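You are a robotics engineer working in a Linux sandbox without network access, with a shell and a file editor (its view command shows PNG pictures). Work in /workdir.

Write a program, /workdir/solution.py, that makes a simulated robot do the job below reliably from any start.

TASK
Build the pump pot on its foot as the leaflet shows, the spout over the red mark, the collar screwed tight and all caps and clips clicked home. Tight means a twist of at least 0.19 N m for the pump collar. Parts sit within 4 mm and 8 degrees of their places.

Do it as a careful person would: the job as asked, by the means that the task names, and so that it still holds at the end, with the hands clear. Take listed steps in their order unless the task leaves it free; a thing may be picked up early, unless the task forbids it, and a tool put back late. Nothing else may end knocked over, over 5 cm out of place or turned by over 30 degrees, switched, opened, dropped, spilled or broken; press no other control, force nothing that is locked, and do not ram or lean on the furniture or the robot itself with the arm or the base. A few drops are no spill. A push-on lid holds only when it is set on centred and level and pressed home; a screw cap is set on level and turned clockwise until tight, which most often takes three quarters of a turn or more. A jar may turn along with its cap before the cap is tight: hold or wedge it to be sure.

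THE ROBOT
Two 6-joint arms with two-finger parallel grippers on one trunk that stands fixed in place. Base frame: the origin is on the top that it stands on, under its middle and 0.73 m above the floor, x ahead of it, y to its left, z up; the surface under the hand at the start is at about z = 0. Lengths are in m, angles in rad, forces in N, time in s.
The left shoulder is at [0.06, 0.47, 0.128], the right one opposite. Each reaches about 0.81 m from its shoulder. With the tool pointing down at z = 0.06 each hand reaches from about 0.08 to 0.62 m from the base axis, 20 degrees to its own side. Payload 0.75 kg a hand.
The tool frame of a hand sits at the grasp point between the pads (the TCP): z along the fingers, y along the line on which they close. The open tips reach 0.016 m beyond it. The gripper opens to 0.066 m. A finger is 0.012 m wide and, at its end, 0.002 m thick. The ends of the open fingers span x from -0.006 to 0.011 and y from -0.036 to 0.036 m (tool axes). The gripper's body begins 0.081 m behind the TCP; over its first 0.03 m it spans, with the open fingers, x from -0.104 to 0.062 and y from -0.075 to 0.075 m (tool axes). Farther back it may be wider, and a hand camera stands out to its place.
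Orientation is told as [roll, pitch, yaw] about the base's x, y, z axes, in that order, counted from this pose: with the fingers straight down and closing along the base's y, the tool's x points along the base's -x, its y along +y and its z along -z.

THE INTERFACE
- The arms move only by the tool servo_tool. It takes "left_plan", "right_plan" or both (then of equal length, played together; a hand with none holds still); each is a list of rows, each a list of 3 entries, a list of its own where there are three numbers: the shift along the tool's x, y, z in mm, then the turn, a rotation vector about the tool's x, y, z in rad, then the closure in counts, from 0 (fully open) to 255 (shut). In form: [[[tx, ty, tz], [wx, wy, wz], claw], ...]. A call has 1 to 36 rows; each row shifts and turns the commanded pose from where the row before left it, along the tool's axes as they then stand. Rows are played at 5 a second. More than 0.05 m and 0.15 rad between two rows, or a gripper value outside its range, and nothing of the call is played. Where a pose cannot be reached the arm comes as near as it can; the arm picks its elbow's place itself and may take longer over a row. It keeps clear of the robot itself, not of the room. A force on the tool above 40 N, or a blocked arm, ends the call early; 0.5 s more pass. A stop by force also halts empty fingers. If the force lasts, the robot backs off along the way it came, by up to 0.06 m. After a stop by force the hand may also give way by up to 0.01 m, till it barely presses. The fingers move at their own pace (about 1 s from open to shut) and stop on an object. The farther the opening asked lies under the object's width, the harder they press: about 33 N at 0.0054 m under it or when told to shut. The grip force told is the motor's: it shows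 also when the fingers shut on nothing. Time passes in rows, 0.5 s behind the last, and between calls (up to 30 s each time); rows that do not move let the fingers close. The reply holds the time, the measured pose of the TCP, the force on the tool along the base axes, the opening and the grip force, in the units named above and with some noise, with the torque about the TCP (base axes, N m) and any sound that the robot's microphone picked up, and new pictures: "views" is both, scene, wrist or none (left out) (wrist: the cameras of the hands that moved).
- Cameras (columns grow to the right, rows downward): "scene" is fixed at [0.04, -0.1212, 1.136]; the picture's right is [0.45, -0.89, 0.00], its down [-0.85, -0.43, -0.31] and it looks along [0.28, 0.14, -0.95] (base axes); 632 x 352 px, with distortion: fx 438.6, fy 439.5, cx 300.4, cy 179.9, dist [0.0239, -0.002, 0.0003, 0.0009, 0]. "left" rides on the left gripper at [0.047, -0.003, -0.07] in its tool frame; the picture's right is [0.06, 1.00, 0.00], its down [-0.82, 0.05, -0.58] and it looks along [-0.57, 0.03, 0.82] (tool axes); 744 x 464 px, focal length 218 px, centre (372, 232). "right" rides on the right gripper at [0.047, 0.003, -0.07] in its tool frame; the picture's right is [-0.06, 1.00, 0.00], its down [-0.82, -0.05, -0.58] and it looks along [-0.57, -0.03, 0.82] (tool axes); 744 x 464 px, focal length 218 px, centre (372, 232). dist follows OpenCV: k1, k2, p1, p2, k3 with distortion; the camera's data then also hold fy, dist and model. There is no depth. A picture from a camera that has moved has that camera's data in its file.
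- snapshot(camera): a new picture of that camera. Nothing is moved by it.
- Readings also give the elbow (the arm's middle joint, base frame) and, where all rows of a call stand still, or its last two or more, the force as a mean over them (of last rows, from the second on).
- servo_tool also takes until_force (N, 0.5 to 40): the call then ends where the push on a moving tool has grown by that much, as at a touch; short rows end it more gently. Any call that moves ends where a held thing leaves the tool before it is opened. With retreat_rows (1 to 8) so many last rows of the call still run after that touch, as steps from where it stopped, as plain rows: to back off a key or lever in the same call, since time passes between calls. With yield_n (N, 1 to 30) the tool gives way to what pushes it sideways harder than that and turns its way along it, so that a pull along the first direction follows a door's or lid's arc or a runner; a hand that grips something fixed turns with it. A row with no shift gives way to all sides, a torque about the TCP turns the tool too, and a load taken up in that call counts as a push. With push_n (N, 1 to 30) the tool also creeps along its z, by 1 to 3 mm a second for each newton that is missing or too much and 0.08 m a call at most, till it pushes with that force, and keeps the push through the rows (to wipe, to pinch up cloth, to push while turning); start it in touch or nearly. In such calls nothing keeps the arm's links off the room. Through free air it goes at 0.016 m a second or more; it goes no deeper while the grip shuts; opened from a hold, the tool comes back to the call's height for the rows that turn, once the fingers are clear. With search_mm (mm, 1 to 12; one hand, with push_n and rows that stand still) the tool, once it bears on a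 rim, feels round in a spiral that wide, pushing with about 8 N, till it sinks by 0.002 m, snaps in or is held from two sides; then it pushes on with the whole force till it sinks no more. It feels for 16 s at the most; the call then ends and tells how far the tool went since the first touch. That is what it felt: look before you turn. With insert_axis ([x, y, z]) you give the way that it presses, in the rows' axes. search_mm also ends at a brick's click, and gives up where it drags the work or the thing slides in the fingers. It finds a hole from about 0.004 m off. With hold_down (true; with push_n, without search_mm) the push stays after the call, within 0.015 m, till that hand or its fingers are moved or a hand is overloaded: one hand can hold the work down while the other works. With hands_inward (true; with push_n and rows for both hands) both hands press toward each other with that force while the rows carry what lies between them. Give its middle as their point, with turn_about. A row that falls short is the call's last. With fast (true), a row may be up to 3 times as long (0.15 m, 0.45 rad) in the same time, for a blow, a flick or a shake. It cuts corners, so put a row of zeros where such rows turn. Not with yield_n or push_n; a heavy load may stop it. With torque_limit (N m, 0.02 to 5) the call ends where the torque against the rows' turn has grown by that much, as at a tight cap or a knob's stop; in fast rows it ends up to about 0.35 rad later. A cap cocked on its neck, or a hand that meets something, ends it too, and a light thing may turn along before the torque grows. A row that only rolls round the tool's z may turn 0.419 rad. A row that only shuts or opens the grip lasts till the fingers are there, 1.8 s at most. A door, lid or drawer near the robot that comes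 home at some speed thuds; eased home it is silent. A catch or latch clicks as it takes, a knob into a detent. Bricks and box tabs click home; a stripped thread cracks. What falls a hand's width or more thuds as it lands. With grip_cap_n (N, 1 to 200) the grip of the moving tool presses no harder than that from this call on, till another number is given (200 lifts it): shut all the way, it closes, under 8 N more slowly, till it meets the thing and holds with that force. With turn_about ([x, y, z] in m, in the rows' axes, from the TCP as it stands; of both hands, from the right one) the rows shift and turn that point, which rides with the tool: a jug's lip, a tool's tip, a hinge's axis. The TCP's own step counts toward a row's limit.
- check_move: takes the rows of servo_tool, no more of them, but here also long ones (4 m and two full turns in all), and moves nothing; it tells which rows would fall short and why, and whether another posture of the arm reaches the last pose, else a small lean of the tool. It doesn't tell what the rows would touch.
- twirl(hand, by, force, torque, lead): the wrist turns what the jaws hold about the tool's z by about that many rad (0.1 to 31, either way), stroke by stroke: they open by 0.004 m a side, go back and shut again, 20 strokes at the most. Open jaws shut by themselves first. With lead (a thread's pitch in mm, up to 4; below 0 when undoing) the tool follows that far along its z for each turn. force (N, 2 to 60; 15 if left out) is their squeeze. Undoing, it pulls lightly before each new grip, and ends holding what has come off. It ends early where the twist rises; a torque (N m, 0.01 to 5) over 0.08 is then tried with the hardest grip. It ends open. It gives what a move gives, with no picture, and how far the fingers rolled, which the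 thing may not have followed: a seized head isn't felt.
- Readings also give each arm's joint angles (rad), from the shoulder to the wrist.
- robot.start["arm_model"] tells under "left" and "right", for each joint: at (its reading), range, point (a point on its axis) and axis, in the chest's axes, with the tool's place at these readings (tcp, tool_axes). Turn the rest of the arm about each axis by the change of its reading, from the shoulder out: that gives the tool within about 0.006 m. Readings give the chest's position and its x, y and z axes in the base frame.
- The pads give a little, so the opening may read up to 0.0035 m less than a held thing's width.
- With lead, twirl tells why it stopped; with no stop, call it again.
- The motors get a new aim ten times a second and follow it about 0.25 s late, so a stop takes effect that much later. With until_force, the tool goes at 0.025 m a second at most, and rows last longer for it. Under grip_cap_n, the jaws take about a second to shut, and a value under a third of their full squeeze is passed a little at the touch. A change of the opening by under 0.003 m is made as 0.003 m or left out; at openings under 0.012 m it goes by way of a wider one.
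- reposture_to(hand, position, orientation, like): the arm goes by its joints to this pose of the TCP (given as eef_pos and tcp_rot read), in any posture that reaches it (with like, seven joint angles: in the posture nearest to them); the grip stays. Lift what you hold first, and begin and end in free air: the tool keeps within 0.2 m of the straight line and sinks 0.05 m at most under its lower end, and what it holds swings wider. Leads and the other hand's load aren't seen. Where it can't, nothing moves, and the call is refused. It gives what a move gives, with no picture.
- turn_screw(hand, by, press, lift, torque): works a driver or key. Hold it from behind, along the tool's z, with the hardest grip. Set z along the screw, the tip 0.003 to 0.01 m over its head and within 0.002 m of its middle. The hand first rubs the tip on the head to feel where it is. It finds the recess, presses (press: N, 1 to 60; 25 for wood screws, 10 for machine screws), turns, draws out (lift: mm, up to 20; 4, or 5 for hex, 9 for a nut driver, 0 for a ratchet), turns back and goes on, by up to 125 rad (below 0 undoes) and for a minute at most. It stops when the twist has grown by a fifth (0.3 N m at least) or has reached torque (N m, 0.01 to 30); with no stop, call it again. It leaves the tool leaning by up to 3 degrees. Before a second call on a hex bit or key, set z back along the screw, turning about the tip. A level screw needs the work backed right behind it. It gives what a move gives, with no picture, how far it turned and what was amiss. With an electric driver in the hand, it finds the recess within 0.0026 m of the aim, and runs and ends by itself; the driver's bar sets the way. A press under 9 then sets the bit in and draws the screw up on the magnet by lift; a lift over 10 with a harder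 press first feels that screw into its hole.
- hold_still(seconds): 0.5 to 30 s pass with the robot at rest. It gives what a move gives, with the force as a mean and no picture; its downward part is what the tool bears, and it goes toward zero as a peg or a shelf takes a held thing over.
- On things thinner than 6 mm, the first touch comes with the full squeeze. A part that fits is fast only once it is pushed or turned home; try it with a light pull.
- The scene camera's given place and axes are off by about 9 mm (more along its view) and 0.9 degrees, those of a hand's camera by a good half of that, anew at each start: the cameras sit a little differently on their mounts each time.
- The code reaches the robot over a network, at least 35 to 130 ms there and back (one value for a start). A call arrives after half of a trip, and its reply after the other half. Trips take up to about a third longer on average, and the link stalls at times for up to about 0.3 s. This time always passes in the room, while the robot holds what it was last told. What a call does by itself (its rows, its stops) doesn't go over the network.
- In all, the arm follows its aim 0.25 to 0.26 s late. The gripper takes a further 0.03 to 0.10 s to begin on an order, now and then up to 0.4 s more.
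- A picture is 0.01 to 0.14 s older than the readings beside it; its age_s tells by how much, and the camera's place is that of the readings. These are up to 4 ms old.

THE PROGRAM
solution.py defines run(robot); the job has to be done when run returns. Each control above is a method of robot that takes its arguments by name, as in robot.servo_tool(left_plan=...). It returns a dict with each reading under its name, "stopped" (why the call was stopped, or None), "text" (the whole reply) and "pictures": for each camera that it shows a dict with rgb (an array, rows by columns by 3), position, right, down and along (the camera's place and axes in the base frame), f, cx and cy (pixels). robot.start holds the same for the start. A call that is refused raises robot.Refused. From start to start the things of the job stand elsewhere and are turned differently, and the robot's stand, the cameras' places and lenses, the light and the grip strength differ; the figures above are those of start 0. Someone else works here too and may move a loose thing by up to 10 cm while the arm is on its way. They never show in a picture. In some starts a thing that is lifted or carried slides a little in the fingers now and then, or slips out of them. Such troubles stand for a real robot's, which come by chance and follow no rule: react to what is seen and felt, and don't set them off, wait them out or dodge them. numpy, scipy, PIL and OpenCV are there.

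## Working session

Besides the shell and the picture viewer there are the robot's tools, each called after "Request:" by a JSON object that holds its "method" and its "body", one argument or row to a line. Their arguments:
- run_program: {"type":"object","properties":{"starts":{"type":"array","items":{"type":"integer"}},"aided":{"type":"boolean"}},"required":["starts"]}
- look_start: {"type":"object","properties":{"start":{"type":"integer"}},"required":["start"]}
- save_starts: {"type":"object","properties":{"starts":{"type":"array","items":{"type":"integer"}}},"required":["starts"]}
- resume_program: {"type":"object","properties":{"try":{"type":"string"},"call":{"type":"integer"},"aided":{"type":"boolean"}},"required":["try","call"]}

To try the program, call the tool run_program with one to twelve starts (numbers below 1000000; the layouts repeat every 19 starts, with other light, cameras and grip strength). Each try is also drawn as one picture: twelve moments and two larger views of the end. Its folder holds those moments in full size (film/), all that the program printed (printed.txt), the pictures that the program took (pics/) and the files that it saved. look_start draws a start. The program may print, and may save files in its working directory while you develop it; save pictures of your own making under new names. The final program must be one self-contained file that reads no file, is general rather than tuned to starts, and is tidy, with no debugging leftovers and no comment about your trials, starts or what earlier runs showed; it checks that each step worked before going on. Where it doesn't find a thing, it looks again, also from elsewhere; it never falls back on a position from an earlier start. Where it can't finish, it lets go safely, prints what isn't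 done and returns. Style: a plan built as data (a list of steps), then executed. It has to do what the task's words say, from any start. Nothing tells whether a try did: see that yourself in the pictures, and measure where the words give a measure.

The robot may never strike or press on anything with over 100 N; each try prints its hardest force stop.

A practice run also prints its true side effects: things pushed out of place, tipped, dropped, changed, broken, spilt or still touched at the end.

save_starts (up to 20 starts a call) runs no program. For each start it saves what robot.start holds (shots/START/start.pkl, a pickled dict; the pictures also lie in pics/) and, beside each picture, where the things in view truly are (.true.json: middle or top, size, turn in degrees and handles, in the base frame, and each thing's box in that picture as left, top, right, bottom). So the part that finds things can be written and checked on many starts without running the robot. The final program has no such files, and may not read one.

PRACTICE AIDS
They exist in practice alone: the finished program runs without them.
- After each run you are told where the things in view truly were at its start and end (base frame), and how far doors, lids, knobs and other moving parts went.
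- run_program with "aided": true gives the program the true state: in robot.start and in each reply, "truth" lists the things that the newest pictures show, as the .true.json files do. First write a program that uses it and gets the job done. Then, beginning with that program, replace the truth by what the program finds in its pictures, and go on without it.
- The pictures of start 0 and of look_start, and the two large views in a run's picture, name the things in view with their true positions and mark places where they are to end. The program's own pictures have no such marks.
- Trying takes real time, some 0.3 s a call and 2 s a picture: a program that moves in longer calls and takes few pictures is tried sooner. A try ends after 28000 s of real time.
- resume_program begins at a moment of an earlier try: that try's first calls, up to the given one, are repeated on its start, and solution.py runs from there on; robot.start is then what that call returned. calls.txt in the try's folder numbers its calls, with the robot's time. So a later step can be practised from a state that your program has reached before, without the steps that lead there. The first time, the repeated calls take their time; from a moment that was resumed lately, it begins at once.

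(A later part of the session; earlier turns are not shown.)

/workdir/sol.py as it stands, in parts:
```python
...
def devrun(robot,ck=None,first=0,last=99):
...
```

```bash
cd /workdir; cat src/s6_survey.py
```

```text
# ---------------------------------------------------------------- finding things, and calibrating by them

CELL = 0.004
GRID = np.dstack(np.meshgrid(np.arange(-0.06, 0.8, CELL), np.arange(-0.74, 0.74, CELL), indexing="ij"))
TABLE = (GRID[..., 0] > 0) & (GRID[..., 0] < 0.64) & (abs(GRID[..., 1]) < 0.7)
COLOURS = {     # ranges of hue, saturation and brightness, all against the table's colour
    "yellow": ((-88, -74), (0.22, 1.8), (-1.2, 0.9)),
    "gold": ((-84, -64), (0.25, 1.8), (-1.6, 0.9)),
    "orange": ((-27, -11), (0.55, 1.5), (-1.7, 0.5)),
    "red": ((-11, 7), (0.4, 1.5), (-1.7, 0.5)),
    "blue": ((145, 168), (0.33, 1.1), (-1.3, 0.7)),
    "tan": ((-60, -40), (0.17, 0.4), (-0.8, 0.8)),
    "wood": ((-68, -48), (0.28, 0.9), (-1.2, 0.6)),
    "cream": ((-70, 25), (0.035, 0.19), (-0.8, 0.9)),
    "white": ((-999, 999), (-0.1, 0.1), (0.2, 1.3)),
    "bright": ((-999, 999), (-0.15, 0.15), (0.08, 1.5)),
    "black": ((-999, 999), (-0.14, 0.14), (-2.4, -0.35)),
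    "metal": ((-999, 999), (-0.17, 0.17), (-1.2, 1.3)),
}
ON_TABLE = np.array([0.01, 0.01, 0.08, 0.004, 0.004, 0.0004])       # how far a thing may be off: turns and shifts
ASLANT = np.array([0.06, 0.06, 0.06, 0.003, 0.003, 0.004])
IN_HAND = np.array([0.03, 0.04, 0.02, 0.001, 0.0006, 0.001])
SLID = np.array([0.06, 0.25, 0.05, 0.003, 0.0008, 0.004])
ARM_ERRORS = np.r_[np.full(6, 0.03), np.full(2, 0.006), np.full(3, 0.004), np.full(3, 0.01), np.full(3, 0.005)]


def shades_of(view):
    """Hue, saturation and brightness of each pixel, against those of the table nearby."""
    if view.shades is None:
        logs = np.log((view.rgb + np.float32(10)) / (view.arm.table + 10).astype(np.float32))
        warm, cool, bright = logs[..., 0] - logs[..., 1], logs[..., 2] - logs[..., 1], logs.mean(-1)
        plain = view.free * (np.hypot(warm, cool) < 0.045) * (abs(bright) < 0.55)
        light, weight = (cv2.blur(cv2.blur(a.astype(np.float32), (75, 75)), (75, 75)) for a in (bright * plain, plain))
        view.shades = np.dstack([np.degrees(np.arctan2(cool, warm)), np.hypot(warm, cool),
                                 bright - light / (weight + 0.03)]).astype(np.float16)
    return view.shades


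def likeness(shades, colour):
    """How well each pixel has that colour, from 0 to 1."""
    low, high = np.array(COLOURS[colour], np.float32).T
    squares = ((2 * shades.astype(np.float32) - low - high) / (high - low)) ** 2
    return 1 / (1 + np.square(np.square(squares)) @ np.ones(3, np.float32))


def table_colour(views):
    spots = np.c_[RANDOM.uniform((0.1, -0.35), (0.5, 0.35), (2000, 2)), np.zeros(2000)]
    pixels = [view.project(spots) for view in views]
    return np.median(np.vstack([view.sample(view.rgb, uv)[view.sees(uv)] for view, uv in zip(views, pixels)]), 0)


def evidence(view, colour):
    """A picture that is bright where a thing of that colour may be. Metal shows by its edges and glints."""
    image = likeness(shades_of(view), colour)
    if colour == "metal":
        grey = cv2.GaussianBlur(np.log(view.rgb[..., 1] + np.float32(20)), (0, 0), 0.8)
        slope = np.hypot(*np.gradient(grey))
        image = cv2.GaussianBlur(image * np.clip(slope / 0.06 - 0.15, 0, 1), (0, 0), 1.2)
    return image


def probes(shape, rest, colour):
    """Points on top of a shape that lies in that pose, and points just beside it."""
    above = apply(inv(rest), UP / 2)
    on = shape.edges(above, shape.radius / 10)[0] if colour == "metal" else shape.wire(shape.radius / 10)
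    on = RANDOM.permutation(on[~shape.hides(above, on + 0.002 * unit(above))])
    off = RANDOM.uniform(shape.low - 0.015, shape.high + 0.015, (5000, 3))
    off = apply(rest, off[abs(shape.distance(off) - 0.012) < 0.004])
    off = off[(off[:, 2] > 0) & ~shape.hides(above * 10, apply(inv(rest), off * [1, 1, 0]))]
    return apply(rest, on[:80]), off[:80]


def score_maps(views, colour, patterns):
    """For each pattern of probes, at each cell of the grid: how much more evidence there is on them than off."""
    images = [np.dstack([evidence(view, colour) * view.free, view.free]).astype(np.float32) for view in views]
    layers = {}

    def layer(k):
        total = np.zeros(GRID.shape, np.float32)
        plane = np.array([[0, CELL, GRID[0, 0, 0]], [CELL, 0, GRID[0, 0, 1]], [0, 0, k * CELL], [0, 0, 1]])
        for view, image in zip(views, images):
            lens = np.array([[view.f, 0, view.centre[0]], [0, view.f, view.centre[1]], [0, 0, 1]])
            H = lens @ inv(view.T)[:3] @ plane
            depth = H[2, 0] * np.arange(GRID.shape[1]) + H[2, 1] * np.arange(len(GRID))[:, None] + H[2, 2]
            weight = (depth > 0.03) / (1 + (depth / 0.4) ** 2)
            total += cv2.warpPerspective(image, H, GRID.shape[1::-1], flags=cv2.WARP_INVERSE_MAP) * weight[..., None]
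        return total[..., 0] / (total[..., 1] + 0.15)

    def mean_at(points):
        total = 0
        for i, j, k in np.rint(points / CELL).astype(int):
            layers[k] = layers[k] if k in layers else layer(k)
            total = total + np.roll(layers[k], (-i, -j), (0, 1))
        return total / len(points)

    return np.array([mean_at(on) - mean_at(off) for on, off in patterns])


def best_views(views, shape, T, count=4):
    """The pictures that show most of a shape at T."""
    points = apply(T, shape.points)
    worth = [view.sees(view.project(points)).mean() ** 2 / (0.1 + norm(view.T[:3, 3] - points.mean(0))) for view in views]
    return [views[k] for k in np.argsort(worth)[::-1][:count] if worth[k] > 0.1]


def match(shape, colour, T, views, spread, frame=None, others=()):
    """Fits a shape, and tells also how much of what shows of it has the colour."""
    found, shares = fit(shape, T, views, spread, frame, others), [np.zeros(15)]
    for view in views:
        _, uv, normals, _ = view.outline(shape, found.T, others)
        if len(uv):
            inside = uv[:, None] + normals[:, None] * np.array([[-2.5], [-1], [0.5]])
            shares.append(likeness(view.pick(shades_of(view), inside), colour).max(1))
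    found.colour = np.concatenate(shares).mean()
    return found


def search(part, rests, views, region):
    """The best fit of a part that lies in one of these poses on a cell of the region."""
    spins = [turn(Z, np.arange(24 if tilt_of(rest) > 0.1 or part.spins < 3 else 1) * np.pi / 12) for rest in rests]
    poses, scores = [spun @ rest for rest, turns in zip(rests, spins) for spun in turns], 0
    for colour in (part.colour,) + part.cues:
        patterns = [probes(part.shape, rest, colour) for rest in rests]
        scores += region * score_maps(views, colour, [(apply(spun, on), apply(spun, off))
                                                      for (on, off), turns in zip(patterns, spins) for spun in turns])
    best, worth, top, play = Fit(shift()), 0, scores.max(), 0.003 + 0.08 * part.shape.radius
    for attempt in range(30):
        if not scores.max() > 0.45 * top > 0 or attempt > 5 and best.quality > 0.45:
            break
        k, i, j = np.unravel_index(scores.argmax(), scores.shape)
        T = shift(*GRID[i, j]) @ poses[k]
        found = match(part.shape, part.colour, T, best_views(views, part.shape, T), [0.01, 0.01, 0.13, play, play, 0.0005])
        if found.quality * scores.max() ** 0.5 > worth:
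            best, worth = found, found.quality * scores.max() ** 0.5
        alike = [norm(untwist(inv(poses[k]) @ other)[:3]) < 0.3 for other in poses]
        scores[np.array(alike)[:, None, None] & (norm(GRID - GRID[i, j]) < 2.5 * play)] = 0
    return best


def right_way_round(part, T, views, others=()):
    """The pose of a part that looks much the same when it is turned, or lies at a slant on something else."""
    views, middle = best_views(views, part.shape, T, 6), shift(*part.shape.middle)
    if part.key:
        key, body = Shape(blocks=[block * 1000 for block in part.shape.blocks]), Shape(part.shape.profile * 1000)
        fits = [match(key, part.key, T @ spun, views, [1e-4, 1e-4, 0.1, 3e-4, 3e-4, 3e-4], T, [(body, T), *others])
                for spun in turn(Z, np.arange(24) * np.pi / 12)]
    elif part.keyed:
        halves = [np.eye(4)] + [middle @ turn(axis, np.pi) @ inv(middle) for axis in (X, Y, Z)]
        fits = [match(part.shape, part.colour, T @ half, views, ON_TABLE, others=others) for half in halves]
    else:
        fits = [match(part.shape, part.colour, T, views, spread, others=others) for spread in (ON_TABLE, ASLANT)]
        fits[1].match *= 0.88
    return max(fits, key=lambda found: found.quality).T


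def finger_sightings(arm, views):
    """Places an arm's camera by the fingers that it sees; gives where points of them show."""
    in_tool = [copy(view) for view in views]
    for view in in_tool:
        view.T, view.own, view.free = arm.lens(), [], np.ones_like(view.free)
    view = in_tool[0]
    T = fit(fingertips(view.width), np.eye(4), in_tool, [0.015] * 3 + [0.005] * 3, arm.lens()).T
    arm.errors[11:] = untwist(inv(arm.mount) @ inv(T) @ arm.lens())
    points = np.array([(x, side * (view.width / 2 + y), z)
                       for side in (-1, 1) for x, y, z in ((0.003, 0, 0.016), (0, 0.012, -0.03))])
    return [(view, None, point, view.project(apply(T, point))) for point in points]


def rough_sightings(name, views):
    """Where a thing of a rare colour shows in each picture, while the pictures do not yet agree."""
    part = PARTS[name]
    pattern = [probes(part.shape, shift(), part.colour)]
    maps = np.array([score_maps([view], part.colour, pattern)[0] for view in views]) * TABLE
    votes = sum(cv2.dilate(cv2.blur(scores, (3, 3)), np.ones((15, 15), np.uint8)) for scores in maps)
    spot = GRID.reshape(-1, 2)[cv2.blur(votes, (15, 15)).argmax()]
    maps = (maps * (norm(GRID - spot) < 0.05)).reshape(len(views), -1)
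    return [(view, name, np.r_[spot, part.shape.middle[2]],
             view.project(np.r_[GRID.reshape(-1, 2)[scores.argmax()], part.shape.middle[2]]))
            for view, scores in zip(views, maps) if scores.max() > 0.6 * maps.max()]


def calibrate(arms, sightings, blur):
    """Finds the errors of the arms, and the places of things, that explain where the things show in the pictures.

    A sighting is (view, name, point, pixel); the point of a fingertip, which has no name, is in the tool's frame.
    """
    names = sorted({name for _, name, _, _ in sightings if name})
    groups = []
    for arm in arms:
        own = [(view.q, names.index(name) if name else -1, point, (pixel - view.centre) / view.f)
               for view, name, point, pixel in sightings if view.arm is arm]
        groups.append([np.array(column) for column in zip(*own)])

    def misses(x):
        moves = np.pad(x[34:].reshape(-1, 2), ((0, 1), (0, 1)))
        found = []
        for arm, errors, (qs, which, points, rays) in zip(arms, x[:34].reshape(2, 17), groups):
            cameras = np.where((which < 0)[:, None, None], np.eye(4), arm.tool(qs, errors)) @ arm.lens(errors)
            local = ((points + moves[which] - cameras[:, :3, 3])[:, None] @ cameras[:, :3, :3])[:, 0]
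            miss = (local[:, :2] / local[:, 2:] - rays) / (blur / np.maximum(local[:, 2:], 0.15))
            found.append((miss / (1 + (miss ** 2).sum(1, keepdims=True) / 4) ** 0.4).ravel())
        return np.concatenate(found + [x[:34] / np.tile(ARM_ERRORS, 2)])

    x = least_squares(misses, np.r_[arms[0].errors, arms[1].errors, np.zeros(2 * len(names))], x_scale=0.01,
                      max_nfev=30).x
    arms[0].errors, arms[1].errors = x[:34].reshape(2, 17)
    moves = dict(zip(names, x[34:].reshape(-1, 2)))
    return {name: point[:2] + moves[name] for _, name, point, _ in sightings if name}


SURVEY = np.array([[0.4, 0.2, 1.2, 0.5, 1.6, 1.5], [0.1, 0.0, 1.5, 0.6, 1.6, 1.4], [0.0, -0.7, 2.1, 0.4, 1.4, 2.2],
                   [1.1, 0.1, 1.5, -0.6, 1.5, 1.6], [1.2, 0.4, 1.0, 0.4, 1.8, 1.2], [1.5, 0.6, 0.8, -0.7, 1.7, -1.1],
                   [0.7, -0.1, 1.5, -0.4, 1.9, -1.7], [0.5, -0.6, 2.2, -0.6, 1.6, -1.6],
                   [0.1, -0.2, 1.7, -0.3, 1.6, -1.5]])      # postures from which an arm sees its side of the table
LANDMARKS = ("neck seal", "liner seat", "trim band", "press cap", "ball ring")
ROUND = LANDMARKS + ("pivot cap", "foot", "push plate", "bottom pan", "shoulder", "bellows", "collar")
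THINGS = ROUND + ("handle holder", "glass liner", "steel jacket", "riser stand", "riser tube", "spout", "spring")
AREA = Shape([(0, 0), (110, 0), (110, 100), (0, 100)])      # where a thing is looked for that has been moved
SURE = 0.33     # the least quality of a fit that counts as having found a thing


class Eyes:
    """Takes the pictures, and keeps the scene up to date by them."""

    def __init__(self, scene):
        self.scene = scene

    def look(self, arm):
        picture = arm.play([arm.aim], views="wrist")["pictures"][arm.side]
        other = self.scene.other(arm)
        balls = [np.column_stack(one.balls(one.q, hand_balls(one.width))) for one in (arm, other)]
        return View(picture, arm, np.vstack([balls[0][:4], balls[1]]) + [0, 0, 0, 0.003])

    def look_round(self, arms, stray=0.0):
        views = []
        for arm in arms:
            self.scene.park(self.scene.other(arm))
            for q in SURVEY + RANDOM.uniform(-stray, stray, SURVEY.shape):
                if self.scene.clearance(arm, q[None], self.scene.load(arm)) > 0.01:
                    self.scene.go(arm, q)
                    views.append(self.look(arm))
            self.scene.park(arm)
            views.append(self.look(arm))
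        return views

    def look_at(self, shape, T, taken=(), but=(), slant=1.1):
        """A close picture of a shape at T, from another side than those taken already."""
        scene, target, choices = self.scene, apply(T, shape.middle), []
        things = [(other, inv(at) @ T) for other, at in scene.things(but) + scene.room[1:]
                  if norm(apply(at, other.middle) - target) < other.radius + 0.12]
        angles = RANDOM.uniform(0, (2 * np.pi, slant, 2 * np.pi), (400, 3)).T
        tools = shift(*target) @ turn(Z, angles[0]) @ turn(Y, np.pi - angles[1]) @ turn(Z, angles[2])
        tools = np.array([tool @ shift(0.03, 0, -shape.radius - RANDOM.uniform(0.06, 0.2)) for tool in tools])
        for arm in [arm for arm in scene.arms if arm not in scene.held]:
            qs = arm.joints(tools)
            qs = qs[(qs[:, 4] > 0.4) & (qs[:, 2] > 0.6)]
            for q in qs[scene.clearance(arm, qs, scene.load(arm)) > 0.029][:40] if len(qs) else []:
                eye = (arm.tool(q) @ arm.lens())[:3, 3]
                local = apply(inv(T), eye)
                points = shape.edges(local, shape.radius / 4)[0]
                hidden = np.any([other.hides(apply(into, local), apply(into, points + unit(local - points) * 0.002))
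                                 for other, into in things] + [np.zeros(len(points))], 0)
                fresh = min([norm(unit(eye - target) - unit(view.T[:3, 3] - target)) for view in taken] + [0.9])
                choices.append(((1 - hidden.mean()) * (0.2 + fresh) / norm(eye - target) - 0.15 * norm(q - arm.q), arm, q))
        for _, arm, q in sorted(choices, key=lambda choice: -choice[0])[:3]:
            with suppress(NoWay):
                scene.go(arm, q)
                return self.look(arm)
        raise Trouble("no camera gets a view of that place")

    def locate(self, name, views, spread):
        """Measures a thing where it is thought to be."""
        scene, part = self.scene, PARTS[name]
        held = [(PARTS[other].shape, arm.tool() @ inv(grasp)) for arm, (other, grasp) in scene.held.items()]
        return match(part.shape, part.colour, scene.at[name], views, spread, others=scene.things([name]) + held)

    def measure_hold(self, view):
        """Measures how the part sits in the hand, which it may have slid in; gives the quality of the fit."""
        name, grasp = self.scene.held[view.arm]
        firm, slid = (match(PARTS[name].shape, PARTS[name].colour, view.tool @ inv(grasp), [view], spread,
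                            view.tool @ shift(*PAD), self.scene.things()) for spread in (IN_HAND, SLID))
        found = slid if slid.quality > 1.15 * firm.quality else firm
        if found.match > 0.25:
            self.scene.held[view.arm] = name, inv(found.T) @ view.tool
        return found.quality

    def find(self, name, views, region, rests=None, but=()):
        """Searches a region for a thing, in the pictures less what else is known; gives the best fit."""
        scene, part = self.scene, PARTS[name]
        known = [thing for thing in scene.fixtures() if thing[0] not in (ROOM, UNSEEN)] + scene.things([name, *but])
        cells = np.c_[GRID[region], np.full(region.sum(), 0.01)]
        region = region.copy()
        region[region] = np.min([shape.distance(apply(inv(T), cells))
                                 for shape, T in scene.fixtures() if shape is not UNSEEN], 0) > 0.01
        found = search(part, rests or part.rests, [view.without(known + view.own) for view in views], region)
        if found.quality > SURE and (part.keyed or tilt_of(found.T) > 0.1):
            found.T = right_way_round(part, found.T, views, scene.things([name, *but]))
        return found

    def calibrate_by(self, sightings, blurs, views):
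        for blur in blurs:
            places = calibrate(self.scene.arms, sightings, blur)
        for view in views:
            view.orient()
        for name, place in places.items():
            self.scene.at[name] = pose(turn(Z, yaw_of(self.scene.at.get(name, shift())))[:3, :3], np.r_[place, 0])

    def sightings(self, names, views, play):
        """Where each of these upright things shows in each picture."""
        found = []
        for name in names:
            shape, T = PARTS[name].shape, self.scene.at[name]
            for view in best_views(views, shape, T, 12):
                seen = self.locate(name, [view], [1e-3] * 3 + [play] * 3)
                if seen.match > 0.4 and seen.colour > 0.4 and norm(view.T[:3, 3] - T[:3, 3]) < 0.55:
                    found.append((view, name, apply(T, np.r_[0, 0, shape.middle[2]]),
                                  view.project(apply(seen.T, np.r_[0, 0, shape.middle[2]]))))
        return found

    def survey(self, views):
        """Calibrates the arms by the pictures and finds the things in them."""
        scene, fingers = self.scene, []
        for arm in scene.arms:
            own = [view for view in views if view.arm is arm]
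            fingers += finger_sightings(arm, own[:6])
            for view in own:
                view.orient()
            arm.table = table_colour(own)
        bare = [view.without(view.own) for view in views]
        self.calibrate_by(fingers + sum((rough_sightings(name, bare) for name in LANDMARKS), []), (0.01, 0.003), views)
        for play in (0.006, 0.002):
            self.calibrate_by(fingers + self.sightings(LANDMARKS, views, play), (play / 2, play / 4), views)
        shelf = self.find("shelf", views, TABLE & (GRID[..., 0] > 0.45) & (abs(GRID[..., 1]) < 0.3))
        if shelf.quality < 0.15:
            raise Trouble("the shelf with the leaflet is not to be seen")
        scene.at["shelf"], scene.room = shelf.T, [(ROOM, shelf.T), (LEAFLET, shelf.T)]
        for name in THINGS:
            found = self.find(name, views, TABLE)
            self.note(name, found.T)
            if found.quality < SURE:
                scene.doubts.add(name)
            if name == ROUND[-1]:
                sightings = self.sightings([one for one in ROUND if one not in scene.doubts], views, 0.002)
                self.calibrate_by(fingers + sightings, (0.001, 0.0005), views)

    def note(self, name, T):
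        self.scene.at[name] = T
        self.scene.doubts.discard(name)
        if name == "handle holder" and "handle" not in self.scene.pot:
            self.note("handle", T @ shift(z=0.007))

    def find_again(self, name):
        """Looks for a thing round where it was, then over the whole table. The pot is known by its widest part."""
        scene, views = self.scene, []
        if name not in scene.doubts:
            return
        for arm in scene.held:
            scene.park(arm)
        if name in scene.pot:
            marker = [one for one in ("foot", "bottom pan", "trim band") if one in scene.pot][-1]
            along, rests = scene.pot, [shift(z=scene.at[marker][2, 3])]
        elif name == "handle" and norm((scene.at[name] - scene.at["handle holder"])[:3, 3]) < 0.015:
            marker, along, rests = "handle holder", [name], None
        else:
            marker, along, rests = name, [], PARTS[name].rests + PARTS[name].fallen
        last = scene.at[marker]
        for reach in (0.14, np.inf):
            if reach < 1:
                for _ in range(3):
                    views.append(self.look_at(AREA, shift(*last[:2, 3]), views, along, 0.6))
            else:
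                views += self.look_round([arm for arm in scene.arms if arm not in scene.held], 0.15)
            found = self.find(marker, views, TABLE & (norm(GRID - last[:2, 3]) < reach), rests, along)
            if found.quality > SURE:
                break
        else:
            raise Trouble(f"the {name} is nowhere to be seen")
        scene.doubts.discard(name)
        if name in scene.pot:
            scene.move_pot(shift(*(found.T - last)[:2, 3]))
            for one in {"foot", "shoulder"} & set(scene.pot):
                scene.at[one] = right_way_round(PARTS[one], scene.at[one], views, scene.things([one]))
        else:
            self.note(marker, found.T)
```

```bash
cd /workdir; cat src/s7_job.py src/dbg.py; cat lg mk ed.py sh.py
```

```text
# ---------------------------------------------------------------- the job

@dataclass
class Step:
    action: str
    part: str = ""
    on: str = ""            # the part of the pot that it is centred by
    height: float = 0.0     # of its underside in the finished pot
    entry: float = 0.0      # how far above that it first meets the pot
    lift: float = 0.0       # how far above that it has to be carried, if farther
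    let_go: float = 0.0     # how far above that the fingers have to let it go
    press: float = 0.0      # the most force that it is pressed with to click home
    offset: float = 0.0     # of its place, from the axis toward the red mark
    aside: float = 0.0      # how far from behind the pot it is brought in


PLAN = [
    Step("survey"),
    Step("fit", "ball ring", "foot", 0.008, entry=0.008),
    Step("fit", "bottom pan", "foot", 0.016, entry=0.016),
    Step("fit", "pivot cap", "bottom pan", 0.020, entry=0.012, press=25),
    Step("fit", "liner seat", "bottom pan", 0.020, entry=0.016),
    Step("fit", "glass liner", "bottom pan", 0.038, entry=0.008),
    Step("fit", "steel jacket", "bottom pan", 0.0205, entry=0.024, lift=0.152),
    Step("fit", "trim band", "steel jacket", 0.044, entry=0.107, let_go=0.102),
    Step("fit", "neck seal", "glass liner", 0.151, entry=0.021, let_go=0.0195),
    Step("fit", "shoulder", "steel jacket", 0.141, entry=0.010, lift=0.036, press=30),
    Step("fit", "riser tube", "shoulder", 0.052, entry=0.119, lift=0.171, let_go=0.052),
    Step("fit", "spout", "shoulder", 0.1635, entry=0.010, press=27, offset=0.0563),
    Step("fit", "bellows", "shoulder", 0.186, entry=0.0375, let_go=0.0205),
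    Step("fit", "spring", "shoulder", 0.1895, entry=0.025, lift=0.034, let_go=0.012),
    Step("fit", "push plate", "shoulder", 0.216, entry=0.007),
    Step("fit", "collar", "shoulder", 0.218, entry=0.006, lift=0.027),
    Step("screw", "collar", "shoulder", 0.212),
    Step("fit", "press cap", "collar", 0.236, entry=0.008, press=27),
    Step("fit", "handle", "shoulder", 0.1635, entry=0.013, press=27, aside=0.05),
    Step("align", "handle"),
]

ATTEMPTS = 5
PECKS = [(0, 0)] + [(r * np.cos(a), r * np.sin(a)) for r, count in ((0.0013, 5), (0.0026, 8))
                    for a in np.arange(count) * 2 * np.pi * 3 / count]      # where a part feels for its place
HOVER = 0.015           # how far over the pot a part is held for a look
THREAD = 0.003 / (2 * np.pi)
ON_POT = np.array([0.015, 0.015, 0.04, 0.0015, 0.0015, 0.001])
PERCHED = np.array([0.08, 0.08, 0.05, 0.002, 0.002, 0.008])
MARK = Shape(blocks=[FOOT.blocks[0] * 1000])


class Job:
    def __init__(self, robot):
        self.scene = Scene([Arm(robot, side) for side in ("left", "right")])
        self.eyes = Eyes(self.scene)
        self.failures = 0       # in the step at hand

    # ---- taking and letting go

    def approach(self, name, hold, spread):
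        """Brings the open fingers round a part, by a close look at it; gives the tool's pose there."""
        arm, scene, before = hold.arm, self.scene, self.scene.at[name]
        arm.jaws(opening_for(hold.width, hold.room))
        scene.go(arm, arm.reach(before @ hold.alike @ hold.grasp @ shift(z=-BACK_OFF)))
        found = self.eyes.locate(name, [self.eyes.look(arm)], spread)
        if found.quality < SURE / (1 + self.failures) or norm((found.T - before)[:3, 3]) > 0.008:
            scene.doubts.add(name)
            raise Trouble(f"the {name} is not where it was")
        scene.at[name] = found.T if PARTS[name].spins < 3 or PARTS[name].keyed else (
            found.T @ turn(Z, -yaw_of(inv(before) @ found.T)))
        T = scene.at[name] @ hold.alike @ hold.grasp
        arm.glide(T @ shift(z=-0.022))
        arm.settle(T @ shift(z=-0.022), within=0.0015)
        arm.glide(T @ shift(z=-0.004), 0.25)
        arm.nudge(T @ shift(z=-0.002))
        arm.settle(T, within=0.0008)
        return T

    def take(self, name, hold):
        arm, scene = hold.arm, self.scene
        scene.park(scene.other(arm))
        T = self.approach(name, hold, ON_TABLE)
        arm.jaws(hold.width - PARTS[name].dent)
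        scene.held[arm], arm.emptied = (name, inv(scene.at.pop(name) @ hold.alike) @ arm.tool()), False
        arm.glide(shift(z=PARTS[name].rise) @ T, 0.2)
        arm.glide(scene.way_out(arm), 0.25)
        if self.eyes.measure_hold(self.eyes.look(arm)) < 0.7 * SURE / (1 + self.failures):
            arm.glide(shift(z=PARTS[name].rise) @ T, 0.25)
            arm.glide(T, 0.2)
            self.let_go(arm)
            scene.doubts.add(name)
            raise Trouble(f"the {name} did not come up with the hand")

    def let_go(self, arm):
        """Eases off, opens the fingers and draws them back."""
        arm.nudge(arm.tool(), 0)
        arm.jaws(opening_for(arm.width, 0.008))
        if arm in self.scene.held:
            name, grasp = self.scene.held.pop(arm)
            self.scene.at[name] = arm.tool() @ inv(grasp)
        arm.glide(arm.tool() @ shift(z=-BACK_OFF), 0.3)

    def lower(self, arm, goal, force, until, entry):
        """Brings the held part straight down toward its goal, pressing up to the force wherever it is held up.

        It ends at a click, or at the height until; it gives the height over the goal that is left.
        """
        grasp = self.scene.held[arm][1]

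        def height():
            return (arm.tool() @ inv(grasp) - goal)[2, 3]

        push, arm.clicked = 0.0, False
        for _ in range(60):
            before = height()
            if before < until + 0.0007 or push > force or arm.clicked:
                break
            wanted = max(before - 0.003, until - 0.0005)
            arm.nudge(shift(z=wanted) @ goal @ grasp, 0.35 * (wanted > entry),
                      arm.give(goal[:3, 3] + UP * before, [0, 0, 0, 0, 0, -push]))
            gained = before - height()
            push = push + 3 if gained < 0.0006 else max(push - 800 * gained, 0)
        return height()

    def put_down(self, arm, spots=()):
        """Sets the held part on the table: at one of the given spots if it can, else at a free one."""
        scene = self.scene
        name, grasp = scene.held[arm]
        for spot in [*spots, *(spot for rest in PARTS[name].rests for spot in scene.free_spots(name, rest, 25))]:
            with suppress(NoWay):
                spot = scene.turned_to_suit(arm, spot, UP * RISE)
                scene.go(arm, arm.reach(shift(z=RISE) @ spot @ grasp))
                break
        else:
            raise Trouble(f"there is no place to put the {name} down")
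        self.eyes.measure_hold(self.eyes.look(arm))
        arm.glide(shift(z=0.008) @ spot @ scene.held[arm][1], 0.25)
        self.lower(arm, spot, 2, -0.006, 0.004)
        self.let_go(arm)
        scene.at[name] = shift(*(scene.at[name] - spot)[:2, 3]) @ spot
        found = self.eyes.locate(name, [self.eyes.look(arm)], ON_TABLE)
        if found.quality > SURE:
            scene.at[name] = found.T
        else:
            scene.doubts.add(name)

    # ---- building

    def place_of(self, step):
        at = self.scene.at
        yaw = yaw_of(at["shoulder" if step.on == "shoulder" else "foot"])
        return shift(*at[step.on][:2, 3], step.height) @ turn(Z, yaw) @ shift(y=-step.offset)

    def sight(self, arm, step, goal):
        """Measures the held part and the pot in one picture; gives the goal as it lies in that picture."""
        view, scene = self.eyes.look(arm), self.scene
        if self.eyes.measure_hold(view) < 0.3 * SURE / (1 + self.failures):
            self.put_down(arm)
            raise Trouble(f"the {step.part} is not to be seen in the hand")
        before, found = self.place_of(step), self.eyes.locate(step.on, [view], ON_POT)
        if found.quality > 0.5 * SURE:
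            scene.move_pot(shift(*(found.T - scene.at[step.on])[:2, 3]))
            scene.at[step.on] = scene.at[step.on] @ turn(Z, yaw_of(inv(scene.at[step.on]) @ found.T) * PARTS[step.on].keyed)
        elif found.count > 100 * (1 + self.failures):
            scene.doubts.add("foot")
            raise Trouble("the pot is not where it was")
        return self.place_of(step) @ inv(before) @ goal

    def insert(self, arm, step, goal, way):
        """Carries the held part over the pot, feels it into its place, and lets it go."""
        scene, entry, top = self.scene, step.entry - step.let_go, way[2]

        def tool(height, x=0.0, y=0.0):
            return shift(x, y, height) @ goal @ scene.held[arm][1]

        if norm((arm.tool() - tool(0))[:2, 3]) > 0.02:
            scene.go(arm, arm.reach(tool(top, *way[:2])))
            goal = self.sight(arm, step, goal)
            for height in [top] * (step.aside > 0 or step.lift > step.entry):
                arm.glide(tool(height), 0.3)
                arm.settle(tool(height), inv(scene.held[arm][1])[:3, 3], 0.001, 3)
        for count, aside in enumerate(PECKS):
            if count % 5 == 1 or count == 0 and (step.aside or step.lift or self.failures):
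                arm.glide(tool(entry + HOVER), 0.3)
                goal = self.sight(arm, step, goal)
            arm.glide(tool(entry + 0.008, *aside), 0.25)
            arm.settle(tool(entry + 0.005, *aside), inv(scene.held[arm][1])[:3, 3], 0.0007, 4)
            left = self.lower(arm, shift(*aside) @ goal, 5, 0.0 if step.let_go else -0.01, entry)
            entered = left < max(entry - 0.004, 0.003)
            if step.press and not arm.clicked and (entered or self.failures):
                self.lower(arm, shift(*aside) @ goal, step.press, -0.01, 1)
            if arm.clicked if step.press else entered:
                return self.let_go(arm)
        arm.glide(tool(top), 0.3)
        raise Trouble(f"the {step.part} does not go into its place")

    def check_home(self, step, arm):
        """Sees whether a part sits in its place, with pictures from other sides where one leaves a doubt."""
        scene, name, views = self.scene, step.part, [self.eyes.look(arm)]
        goal = self.place_of(step)
        while True:
            scene.at[name] = goal
            home, perched = (self.eyes.locate(name, views, spread) for spread in (ON_POT, PERCHED))
            found = perched if perched.quality > 1.2 * home.quality else home
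            seated = abs(found.T - goal)[:3, 3].max() < 0.0035 and tilt_of(found.T) < 0.1
            if seated and found.quality > SURE / len(views):
                scene.at[name] = pose(turn(Z, yaw_of(found.T))[:3, :3], np.r_[found.T[:2, 3], step.height])
                return
            if len(views) == 3:
                break
            views.append(self.eyes.look_at(PARTS[name].shape, goal, views, [name]))
        scene.at[name] = found.T
        if found.quality < SURE / 2:
            scene.doubts.add(name)
        raise Trouble(f"the {name} does not sit in its place")

    # ---- the steps

    def survey(self, _):
        self.eyes.survey(self.eyes.look_round(self.scene.arms))

    def fit(self, step):
        scene, name = self.scene, step.part
        for _ in range(6):
            goal, stop = shift(z=step.let_go) @ self.place_of(step), None
            way = goal[:3, 1] * step.aside + UP * (max(step.lift, step.entry) - step.let_go + HOVER)
            if not scene.held:
                wanted = scene.lying_on(name) or name
                if wanted == name:
                    hold, stop = scene.next_move(name, goal, way)
                else:
                    hold, stop = scene.next_move(wanted)
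                self.take(wanted, hold)
            (arm, (wanted, _)), = scene.held.items()
            if wanted == name and stop is None:
                with suppress(NoRoom):
                    self.insert(arm, step, scene.turned_to_suit(arm, goal, way), way)
                    if step.press:
                        scene.at[name] = self.place_of(step)
                    else:
                        self.check_home(step, arm)
                    return scene.pot.append(name)
            self.put_down(arm, [] if stop is None else [stop])
        raise Trouble(f"no hand can bring the {name} to its place")

    def screw(self, step):
        """One hand holds the tower of the pot; the other turns the collar stroke by stroke till it is tight."""
        scene = self.scene
        holding, turning = scene.screwing_holds()
        helper, arm = holding.arm, turning.arm
        scene.park(arm)
        self.approach("shoulder", holding, ON_POT)
        helper.jaws(0)
        self.approach("collar", turning, ON_POT)
        collar, turned, twists, tight = scene.at["collar"], 0.0, [], False

        def tool_at(angle):
            sunk = np.clip(THREAD * turned, 0, max(collar[2, 3] - step.height, 0))
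            return shift(z=-sunk) @ collar @ turn(Z, -angle) @ turning.grasp

        while not tight and turned < 7 * np.pi:
            arm.jaws(0)
            angle, rise = 0.0, np.zeros(1)
            while angle < STROKE * np.pi / 12 and not tight:
                stride = 0.14 if rise[-1] < 0.14 else 0.035
                angle, turned = angle + stride, turned + stride
                arm.nudge(tool_at(angle), 0, arm.give(collar[:3, 3], [0, 0, 0, 0, 0, -3 - 2 * self.failures]))
                twists.append(-arm.torque @ arm.tool()[:3, 2])
                rise = np.array(twists) - min(np.percentile(twists, 30), 0.15)
                tight = len(rise) > 1 and rise[-2:].min() > 0.42 or len(rise) > 16 and rise[-16:].min() > 0.24
            arm.nudge(arm.tool(), 0)
            arm.jaws(FULL_OPEN)
            if not tight:
                arm.travel([arm.reach(tool_at(back)) for back in np.linspace(angle, 0, 7)[1:]])
                arm.settle(tool_at(0), within=0.0012, tries=3)
        log('screwed', turned, np.round(twists, 2).tolist())  # DEV
        self.let_go(arm)
        self.let_go(helper)
        if not tight:
            raise Trouble("the collar does not get tight")
        self.check_home(step, arm)

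    def align(self, step):
        """Turns the pot on its foot, by the handle, till the spout is over the red mark."""
        scene, eyes = self.scene, self.eyes
        for _ in range(4):
            views = []
            for shape, name in ((MARK, "foot"), (SHOULDER, "shoulder"), (MARK, "foot")):
                views.append(eyes.look_at(shape, scene.at[name], views, [name]))
            for name in ("foot", "shoulder"):
                found = eyes.locate(name, views, ON_POT * [1, 1, 3, 1, 1, 1])
                if found.quality < 0.5 * SURE:
                    scene.doubts.add("foot")
                    raise Trouble(f"the {name} is not to be seen")
                scene.at[name] = found.T
            error = yaw_of(inv(scene.at["shoulder"]) @ scene.at["foot"])
            log('align error', np.degrees(error))  # DEV
            if abs(error) < 0.03:
                return
            scene.at[step.part] = scene.at["shoulder"] @ shift(z=(scene.at[step.part] - scene.at["shoulder"])[2, 3])
            hold = min((scene.best_hold(step.part, arm, scene.rate_grasps(arm, step.part, scene.at[step.part], UP * 0, ROOMY))
                        for arm in scene.arms), key=lambda hold: hold.cost)
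            scene.park(scene.other(hold.arm))
            self.approach(step.part, hold, ON_POT)
            hold.arm.jaws(0)
            axis = shift(*scene.at["shoulder"][:2, 3])
            swing = axis @ turn(Z, np.clip(error, -0.5, 0.5)) @ inv(axis)
            T = swing @ hold.arm.tool()
            hold.arm.glide(T, 0.2)
            hold.arm.settle(T, tries=3)
            self.let_go(hold.arm)
            for name in ("shoulder", "spout", step.part):
                scene.at[name] = swing @ scene.at[name]
        raise Trouble("the spout does not stay over the red mark")

    # ---- when something goes wrong

    def recover(self):
        """Takes the hands out of whatever they were in the midst of."""
        scene = self.scene
        for arm in scene.arms:
            if arm in scene.held and arm.emptied:
                name, grasp = scene.held.pop(arm)
                scene.at[name] = shift(*(arm.tool() @ inv(grasp))[:2, 3])
                scene.doubts.add(name)
            with suppress(Trouble):
                if scene.clearance(arm, arm.q[None], scene.load(arm)) > 0.01:
                    continue
                if arm in scene.held:
                    arm.glide(shift(z=0.03) @ arm.tool(), 0.25)
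                else:
                    self.let_go(arm)

    def carry_out(self, step):
        """Does a step, with new attempts after a trouble; tells whether it is done."""
        for self.failures in range(ATTEMPTS):
            try:
                for name in sorted(self.scene.doubts):
                    self.eyes.find_again(name)
                getattr(self, step.action)(step)
                return True
            except Trouble as trouble:
                print(f"{step.action} {step.part}: {trouble}")
                self.recover()
        return False

    def finish(self):
        """Puts down what a hand still holds, and takes the hands away."""
        for arm in self.scene.arms:
            with suppress(Trouble):
                if arm in self.scene.held:
                    self.put_down(arm)
                self.scene.park(arm)


def run(robot):
    job = Job(robot)
    left = list(PLAN)
    while left and job.carry_out(left[0]):
        left.pop(0)
    job.finish()
    print("Not done: " + ", ".join(f"{step.action} {step.part}" for step in left) if left else "The pump pot is built.")


# ======== development harness
import pickle, os, time, sys, traceback
np.set_printoptions(precision=1,suppress=True,linewidth=200)
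NAMES={'turntable foot':'foot','wide glass liner':'glass liner','pump bellows':'bellows','pump spring':'spring','pot shoulder':'shoulder','pouring spout':'spout','pump collar':'collar','carrying handle':'handle','handle rest':'handle holder','tube stand':'riser stand'}
class Spy:
    def __init__(s,r,n=0): LOGF[0]=open('log.txt','w');s.r=r;s.start=r.start;s.Refused=r.Refused;s.n=n;s.clock=r.start.get('clock',0);s.truth={};s.seen=set();s.note(r.start)
    def note(s,d):
        if d.get('truth'): s.seen=set()
        for t in d.get('truth') or []: s.truth[NAMES.get(t['name'],t['name'])]=t;s.seen.add(NAMES.get(t['name'],t['name']))
    def __getattr__(s,k):
        def f(**kw):
            assert s.clock<LIMIT[0],'dev time limit';assert not os.path.exists('/workdir/STOP'),'dev stop';d=getattr(s.r,k)(**kw);s.n+=1;s.clock=d.get('clock',s.clock);s.note(d)
            for l in d['text'].split('\n'):
                if not l.startswith(('left_','right_','chest','clock','left joints','right joints','taken','stops so','every row')) and l.strip(): log('  >>',l[:200])
            return d
        return f
LIMIT=[2600];SPY=[None];LOGF=[None]
def log(*a): _print('[%d %.0f]'%(SPY[0].n,SPY[0].clock) if SPY[0] else '',*a,flush=True,file=LOGF[0] or sys.stdout)
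_print=print
def print(*a,**k):
    _print(*a,**k)
    if SPY[0]: log('!!',*a)
def dmm(T): x=untwist(T);return '%s° %smm'%(np.degrees(x[:3]),x[3:]*1e3)
def nameof(shape): return next((n for n,p in PARTS.items() if p.shape is shape),'?')
def overlay(v,shape,Ts,others=(),n=300,half=None):
    P=apply(Ts[-1],shape.middle);a=P-v.T[:3,3];D=norm(a);a=a/D;r=unit(np.cross(v.T[:3,1],a));d=np.cross(a,r);half=half or min(shape.radius*1.25+.008,D*1.3)
    uu,vv=np.meshgrid(*[np.linspace(-half,half,n)]*2);m=v.project(P+uu[...,None]*r+vv[...,None]*d).astype('f')
    im=np.ascontiguousarray((255*(cv2.remap(v.rgb,m[...,0],m[...,1],cv2.INTER_CUBIC)[...,::-1]/255.)**.65).astype('uint8'))
    for T,c in zip(Ts[::-1],((0,255,0),(255,0,255))):
        Xp=v.outline(shape,T,others,max(3,half/D*v.f/14))[0]-v.T[:3,3]
        for w in (np.c_[Xp@r,Xp@d]/(Xp@a)[:,None]*D/half+1)/2*(n-1): cv2.circle(im,tuple((np.clip(w,-99,999)*16).astype(int).tolist()),13,c,-1,cv2.LINE_AA,4)
    return im
def vsave(v):
    if not hasattr(v,'tag'):
        v.tag='%04d'%SPY[0].n+'_%d'%FITS[0];cv2.imwrite('fits/v%s.png'%v.tag,v.rgb)
    return dict(tag=v.tag,f=v.f,centre=v.centre,side=v.arm.side,q=v.q,width=v.width,balls=v.balls,errors=v.arm.errors,mount=v.arm.mount,table=v.arm.table)
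_match=match;FITS=[0];QUIET=[0]
def match(shape,colour,T,views,spread,frame=None,others=()):
    r=_match(shape,colour,T,views,spread,frame,others)
    if QUIET[0] or not SPY[0]: return r
    n=nameof(shape);t=SPY[0].truth.get(n) if n in SPY[0].seen else None;FITS[0]+=1;tag='%04d_%03d_%s'%(SPY[0].n,FITS[0],n.replace(' ',''))
    F=pose(position=apply(T,shape.middle)) if frame is None else frame;who=[f.name for f in traceback.extract_stack() if f.name in('approach','take','sight','check_home','put_down','align')][-1:]
    log('fit',*who,n,'hand' if frame is not None else '','m%.2f c%.2f n%d'%(r.match,r.colour,r.count),'moved',dmm(inv(F)@r.T@inv(T)@F),'mid',apply(r.T,shape.middle)*1e3,'tilt %.1f'%np.degrees(tilt_of(r.T)),*(['true',np.array(t['centre'])*1e3,t['tilt'],t['yaw']] if t else []))
    os.makedirs('fits',exist_ok=True)
    for k,v in enumerate(views[-1:]):
        im=overlay(v,shape,[r.T],others);cv2.putText(im,tag+' %.2f'%r.quality,(2,12),0,.42,(0,0,255));cv2.imwrite('fits/%s.jpg'%tag,im)
    pickle.dump((n,T,[vsave(v) for v in views],spread,frame,[(nameof(s),a) for s,a in others],r.T,t),open('fits/%s.pkl'%tag,'wb'))
    return r
def hush(cls,name):
    f=getattr(cls,name)
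    def g(*a,**k):
        QUIET[0]+=1
        try: return f(*a,**k)
        finally: QUIET[0]-=1
    setattr(cls,name,g)
hush(Eyes,'survey');hush(Eyes,'find_again')
def trace(cls,name,show=lambda *a,**k:''):
    f=getattr(cls,name)
    def g(*a,**k):
        r=f(*a,**k)
        if SPY[0]: log(name,show(r,*a,**k))
        return r
    setattr(cls,name,g)
trace(Scene,'next_move',lambda r,s,n,*a,**k:'%s %s w%.0f cost %.1f pitch %.0f stop %s'%(n,r[0].arm.side,r[0].width*1e3,r[0].cost,np.degrees(np.pi-tilt_of(r[0].grasp)),None if r[1] is None else r[1][:2,3]*1e3))
trace(Eyes,'find',lambda r,s,n,*a,**k:'%s m%.2f c%.2f %s tilt %.0f %s'%(n,r.match,r.colour,apply(r.T,PARTS[n].shape.middle)*1e3,np.degrees(tilt_of(r.T)),SPY[0].truth.get(n,{}).get('centre','')))
trace(Arm,'jaws',lambda r,s,*a,**k:'%s %.1f'%(s.side,s.width*1e3))
trace(Arm,'settle',lambda r,s,T,point=PAD,*a,**k:str((apply(s.tool(),point)-apply(T,point))*1e3)+' %.1f°'%np.degrees(norm(untwist(inv(T)@s.tool())[:3])))
_play=Arm.play;WATCH=[None]
def play(s,aims,**k):
    r=_play(s,aims,**k)
    if WATCH[0]: G,g=WATCH[0];log('   at',(s.tool()@inv(g)-G)[:3,3]*1e3,'%.1f°'%np.degrees(norm(untwist(inv(G@g)@s.tool())[:3])),'F',s.force,'w%.1f'%(s.width*1e3))
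    return r
Arm.play=play
_lower=Job.lower
def lower(s,arm,goal,force,*a,**k):
    g=s.scene.held[arm][1];WATCH[0]=(goal,g)
    try: r=_lower(s,arm,goal,force,*a,**k)
    finally: WATCH[0]=None
    log('lower',force,(arm.tool()@inv(g)-goal)[:3,3]*1e3,'F',arm.force);return r
Job.lower=lower
def save(job,tag):
    sc=job.scene;S=dict(n=SPY[0].n,at=sc.at,pot=sc.pot,doubts=sc.doubts,held={a.side:v for a,v in sc.held.items()},arms=[{k:v for k,v in a.__dict__.items() if k!='robot'} for a in sc.arms])
    pickle.dump(S,open('ck_%s.pkl'%tag,'wb'));log('== checkpoint',tag,*(['TRUE',*[np.array(SPY[0].truth[n]['centre'])*1e3 for n in sc.pot[-1:] if n in SPY[0].truth]]))
def restore(robot,path):
    S=pickle.load(open(path,'rb'));SPY[0]=Spy(robot,S['n']);job=Job.__new__(Job);arms=[]
    for d in S['arms']: a=Arm.__new__(Arm);a.__dict__.update(d);a.robot=SPY[0];arms.append(a)
    sc=job.scene=Scene(arms);job.eyes=Eyes(sc);job.failures=0;sc.at,sc.pot,sc.doubts=S['at'],S['pot'],S['doubts'];sc.room=[(ROOM,sc.at['shelf']),(LEAFLET,sc.at['shelf'])]
    sc.held={a:S['held'][a.side] for a in arms if a.side in S['held']};return job
def devrun(robot,ck=None,first=0,last=99):
    if ck: job=restore(robot,ck)
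    else: SPY[0]=Spy(robot);job=Job(SPY[0])
    try:
        for k,step in list(enumerate(PLAN))[first:last+1]:
            log('=====',k,step.action,step.part)
            if not job.carry_out(step): print('GAVE UP',k,step.action,step.part);break
            save(job,k)
        else: print('BUILT')
        job.finish()
    except Exception: log(traceback.format_exc());raise
#!/bin/bash
# ./lg RUN [from-pattern] : short log
f=$(ls -d runs/$1*|head -1)/log.txt
grep -v "   at \|] settle\|] jaws" $f | cut -c1-175 | sed -n "/${2:-.}/,\$p"
#!/bin/bash
# ./mk main.py : development build
cd /workdir; cat src/s[0-9]*.py src/dbg.py $1 > solution.py; python -c "import ast;ast.parse(open('solution.py').read())"
def sub(f,a,b):
    f='/workdir/src/'+{'1':'s1_geom','2':'s2_parts','3':'s3_see','4':'s4_arm','5':'s5_plan','6':'s6_survey','7':'s7_job','d':'dbg'}[str(f)]+'.py'
    s=open(f).read();assert s.count(a)==1,(f,a,s.count(a));open(f,'w').write(s.replace(a,b))
import sys,glob,cv2,numpy as np
# sh.py RUN pattern... -> v/a.png
run=glob.glob('runs/%s*'%sys.argv[1])[0];fs=[]
for p in sys.argv[2:] or ['']: fs+=sorted(glob.glob(run+'/fits/*%s*.jpg'%p))
ims=[cv2.resize(cv2.imread(f),(300,300)) for f in fs[:30]];c=min(len(ims),5)
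while len(ims)%c: ims.append(np.zeros_like(ims[0]))
cv2.imwrite('v/a.png',np.vstack([np.hstack(ims[i:i+c]) for i in range(0,len(ims),c)]));print(len(fs))
```

```bash
cd /workdir; cat > m1.py <<'E'


def run(robot):
    devrun(robot)
E
./mk m1.py; rm -f STOP
```

```text
(no output)
```

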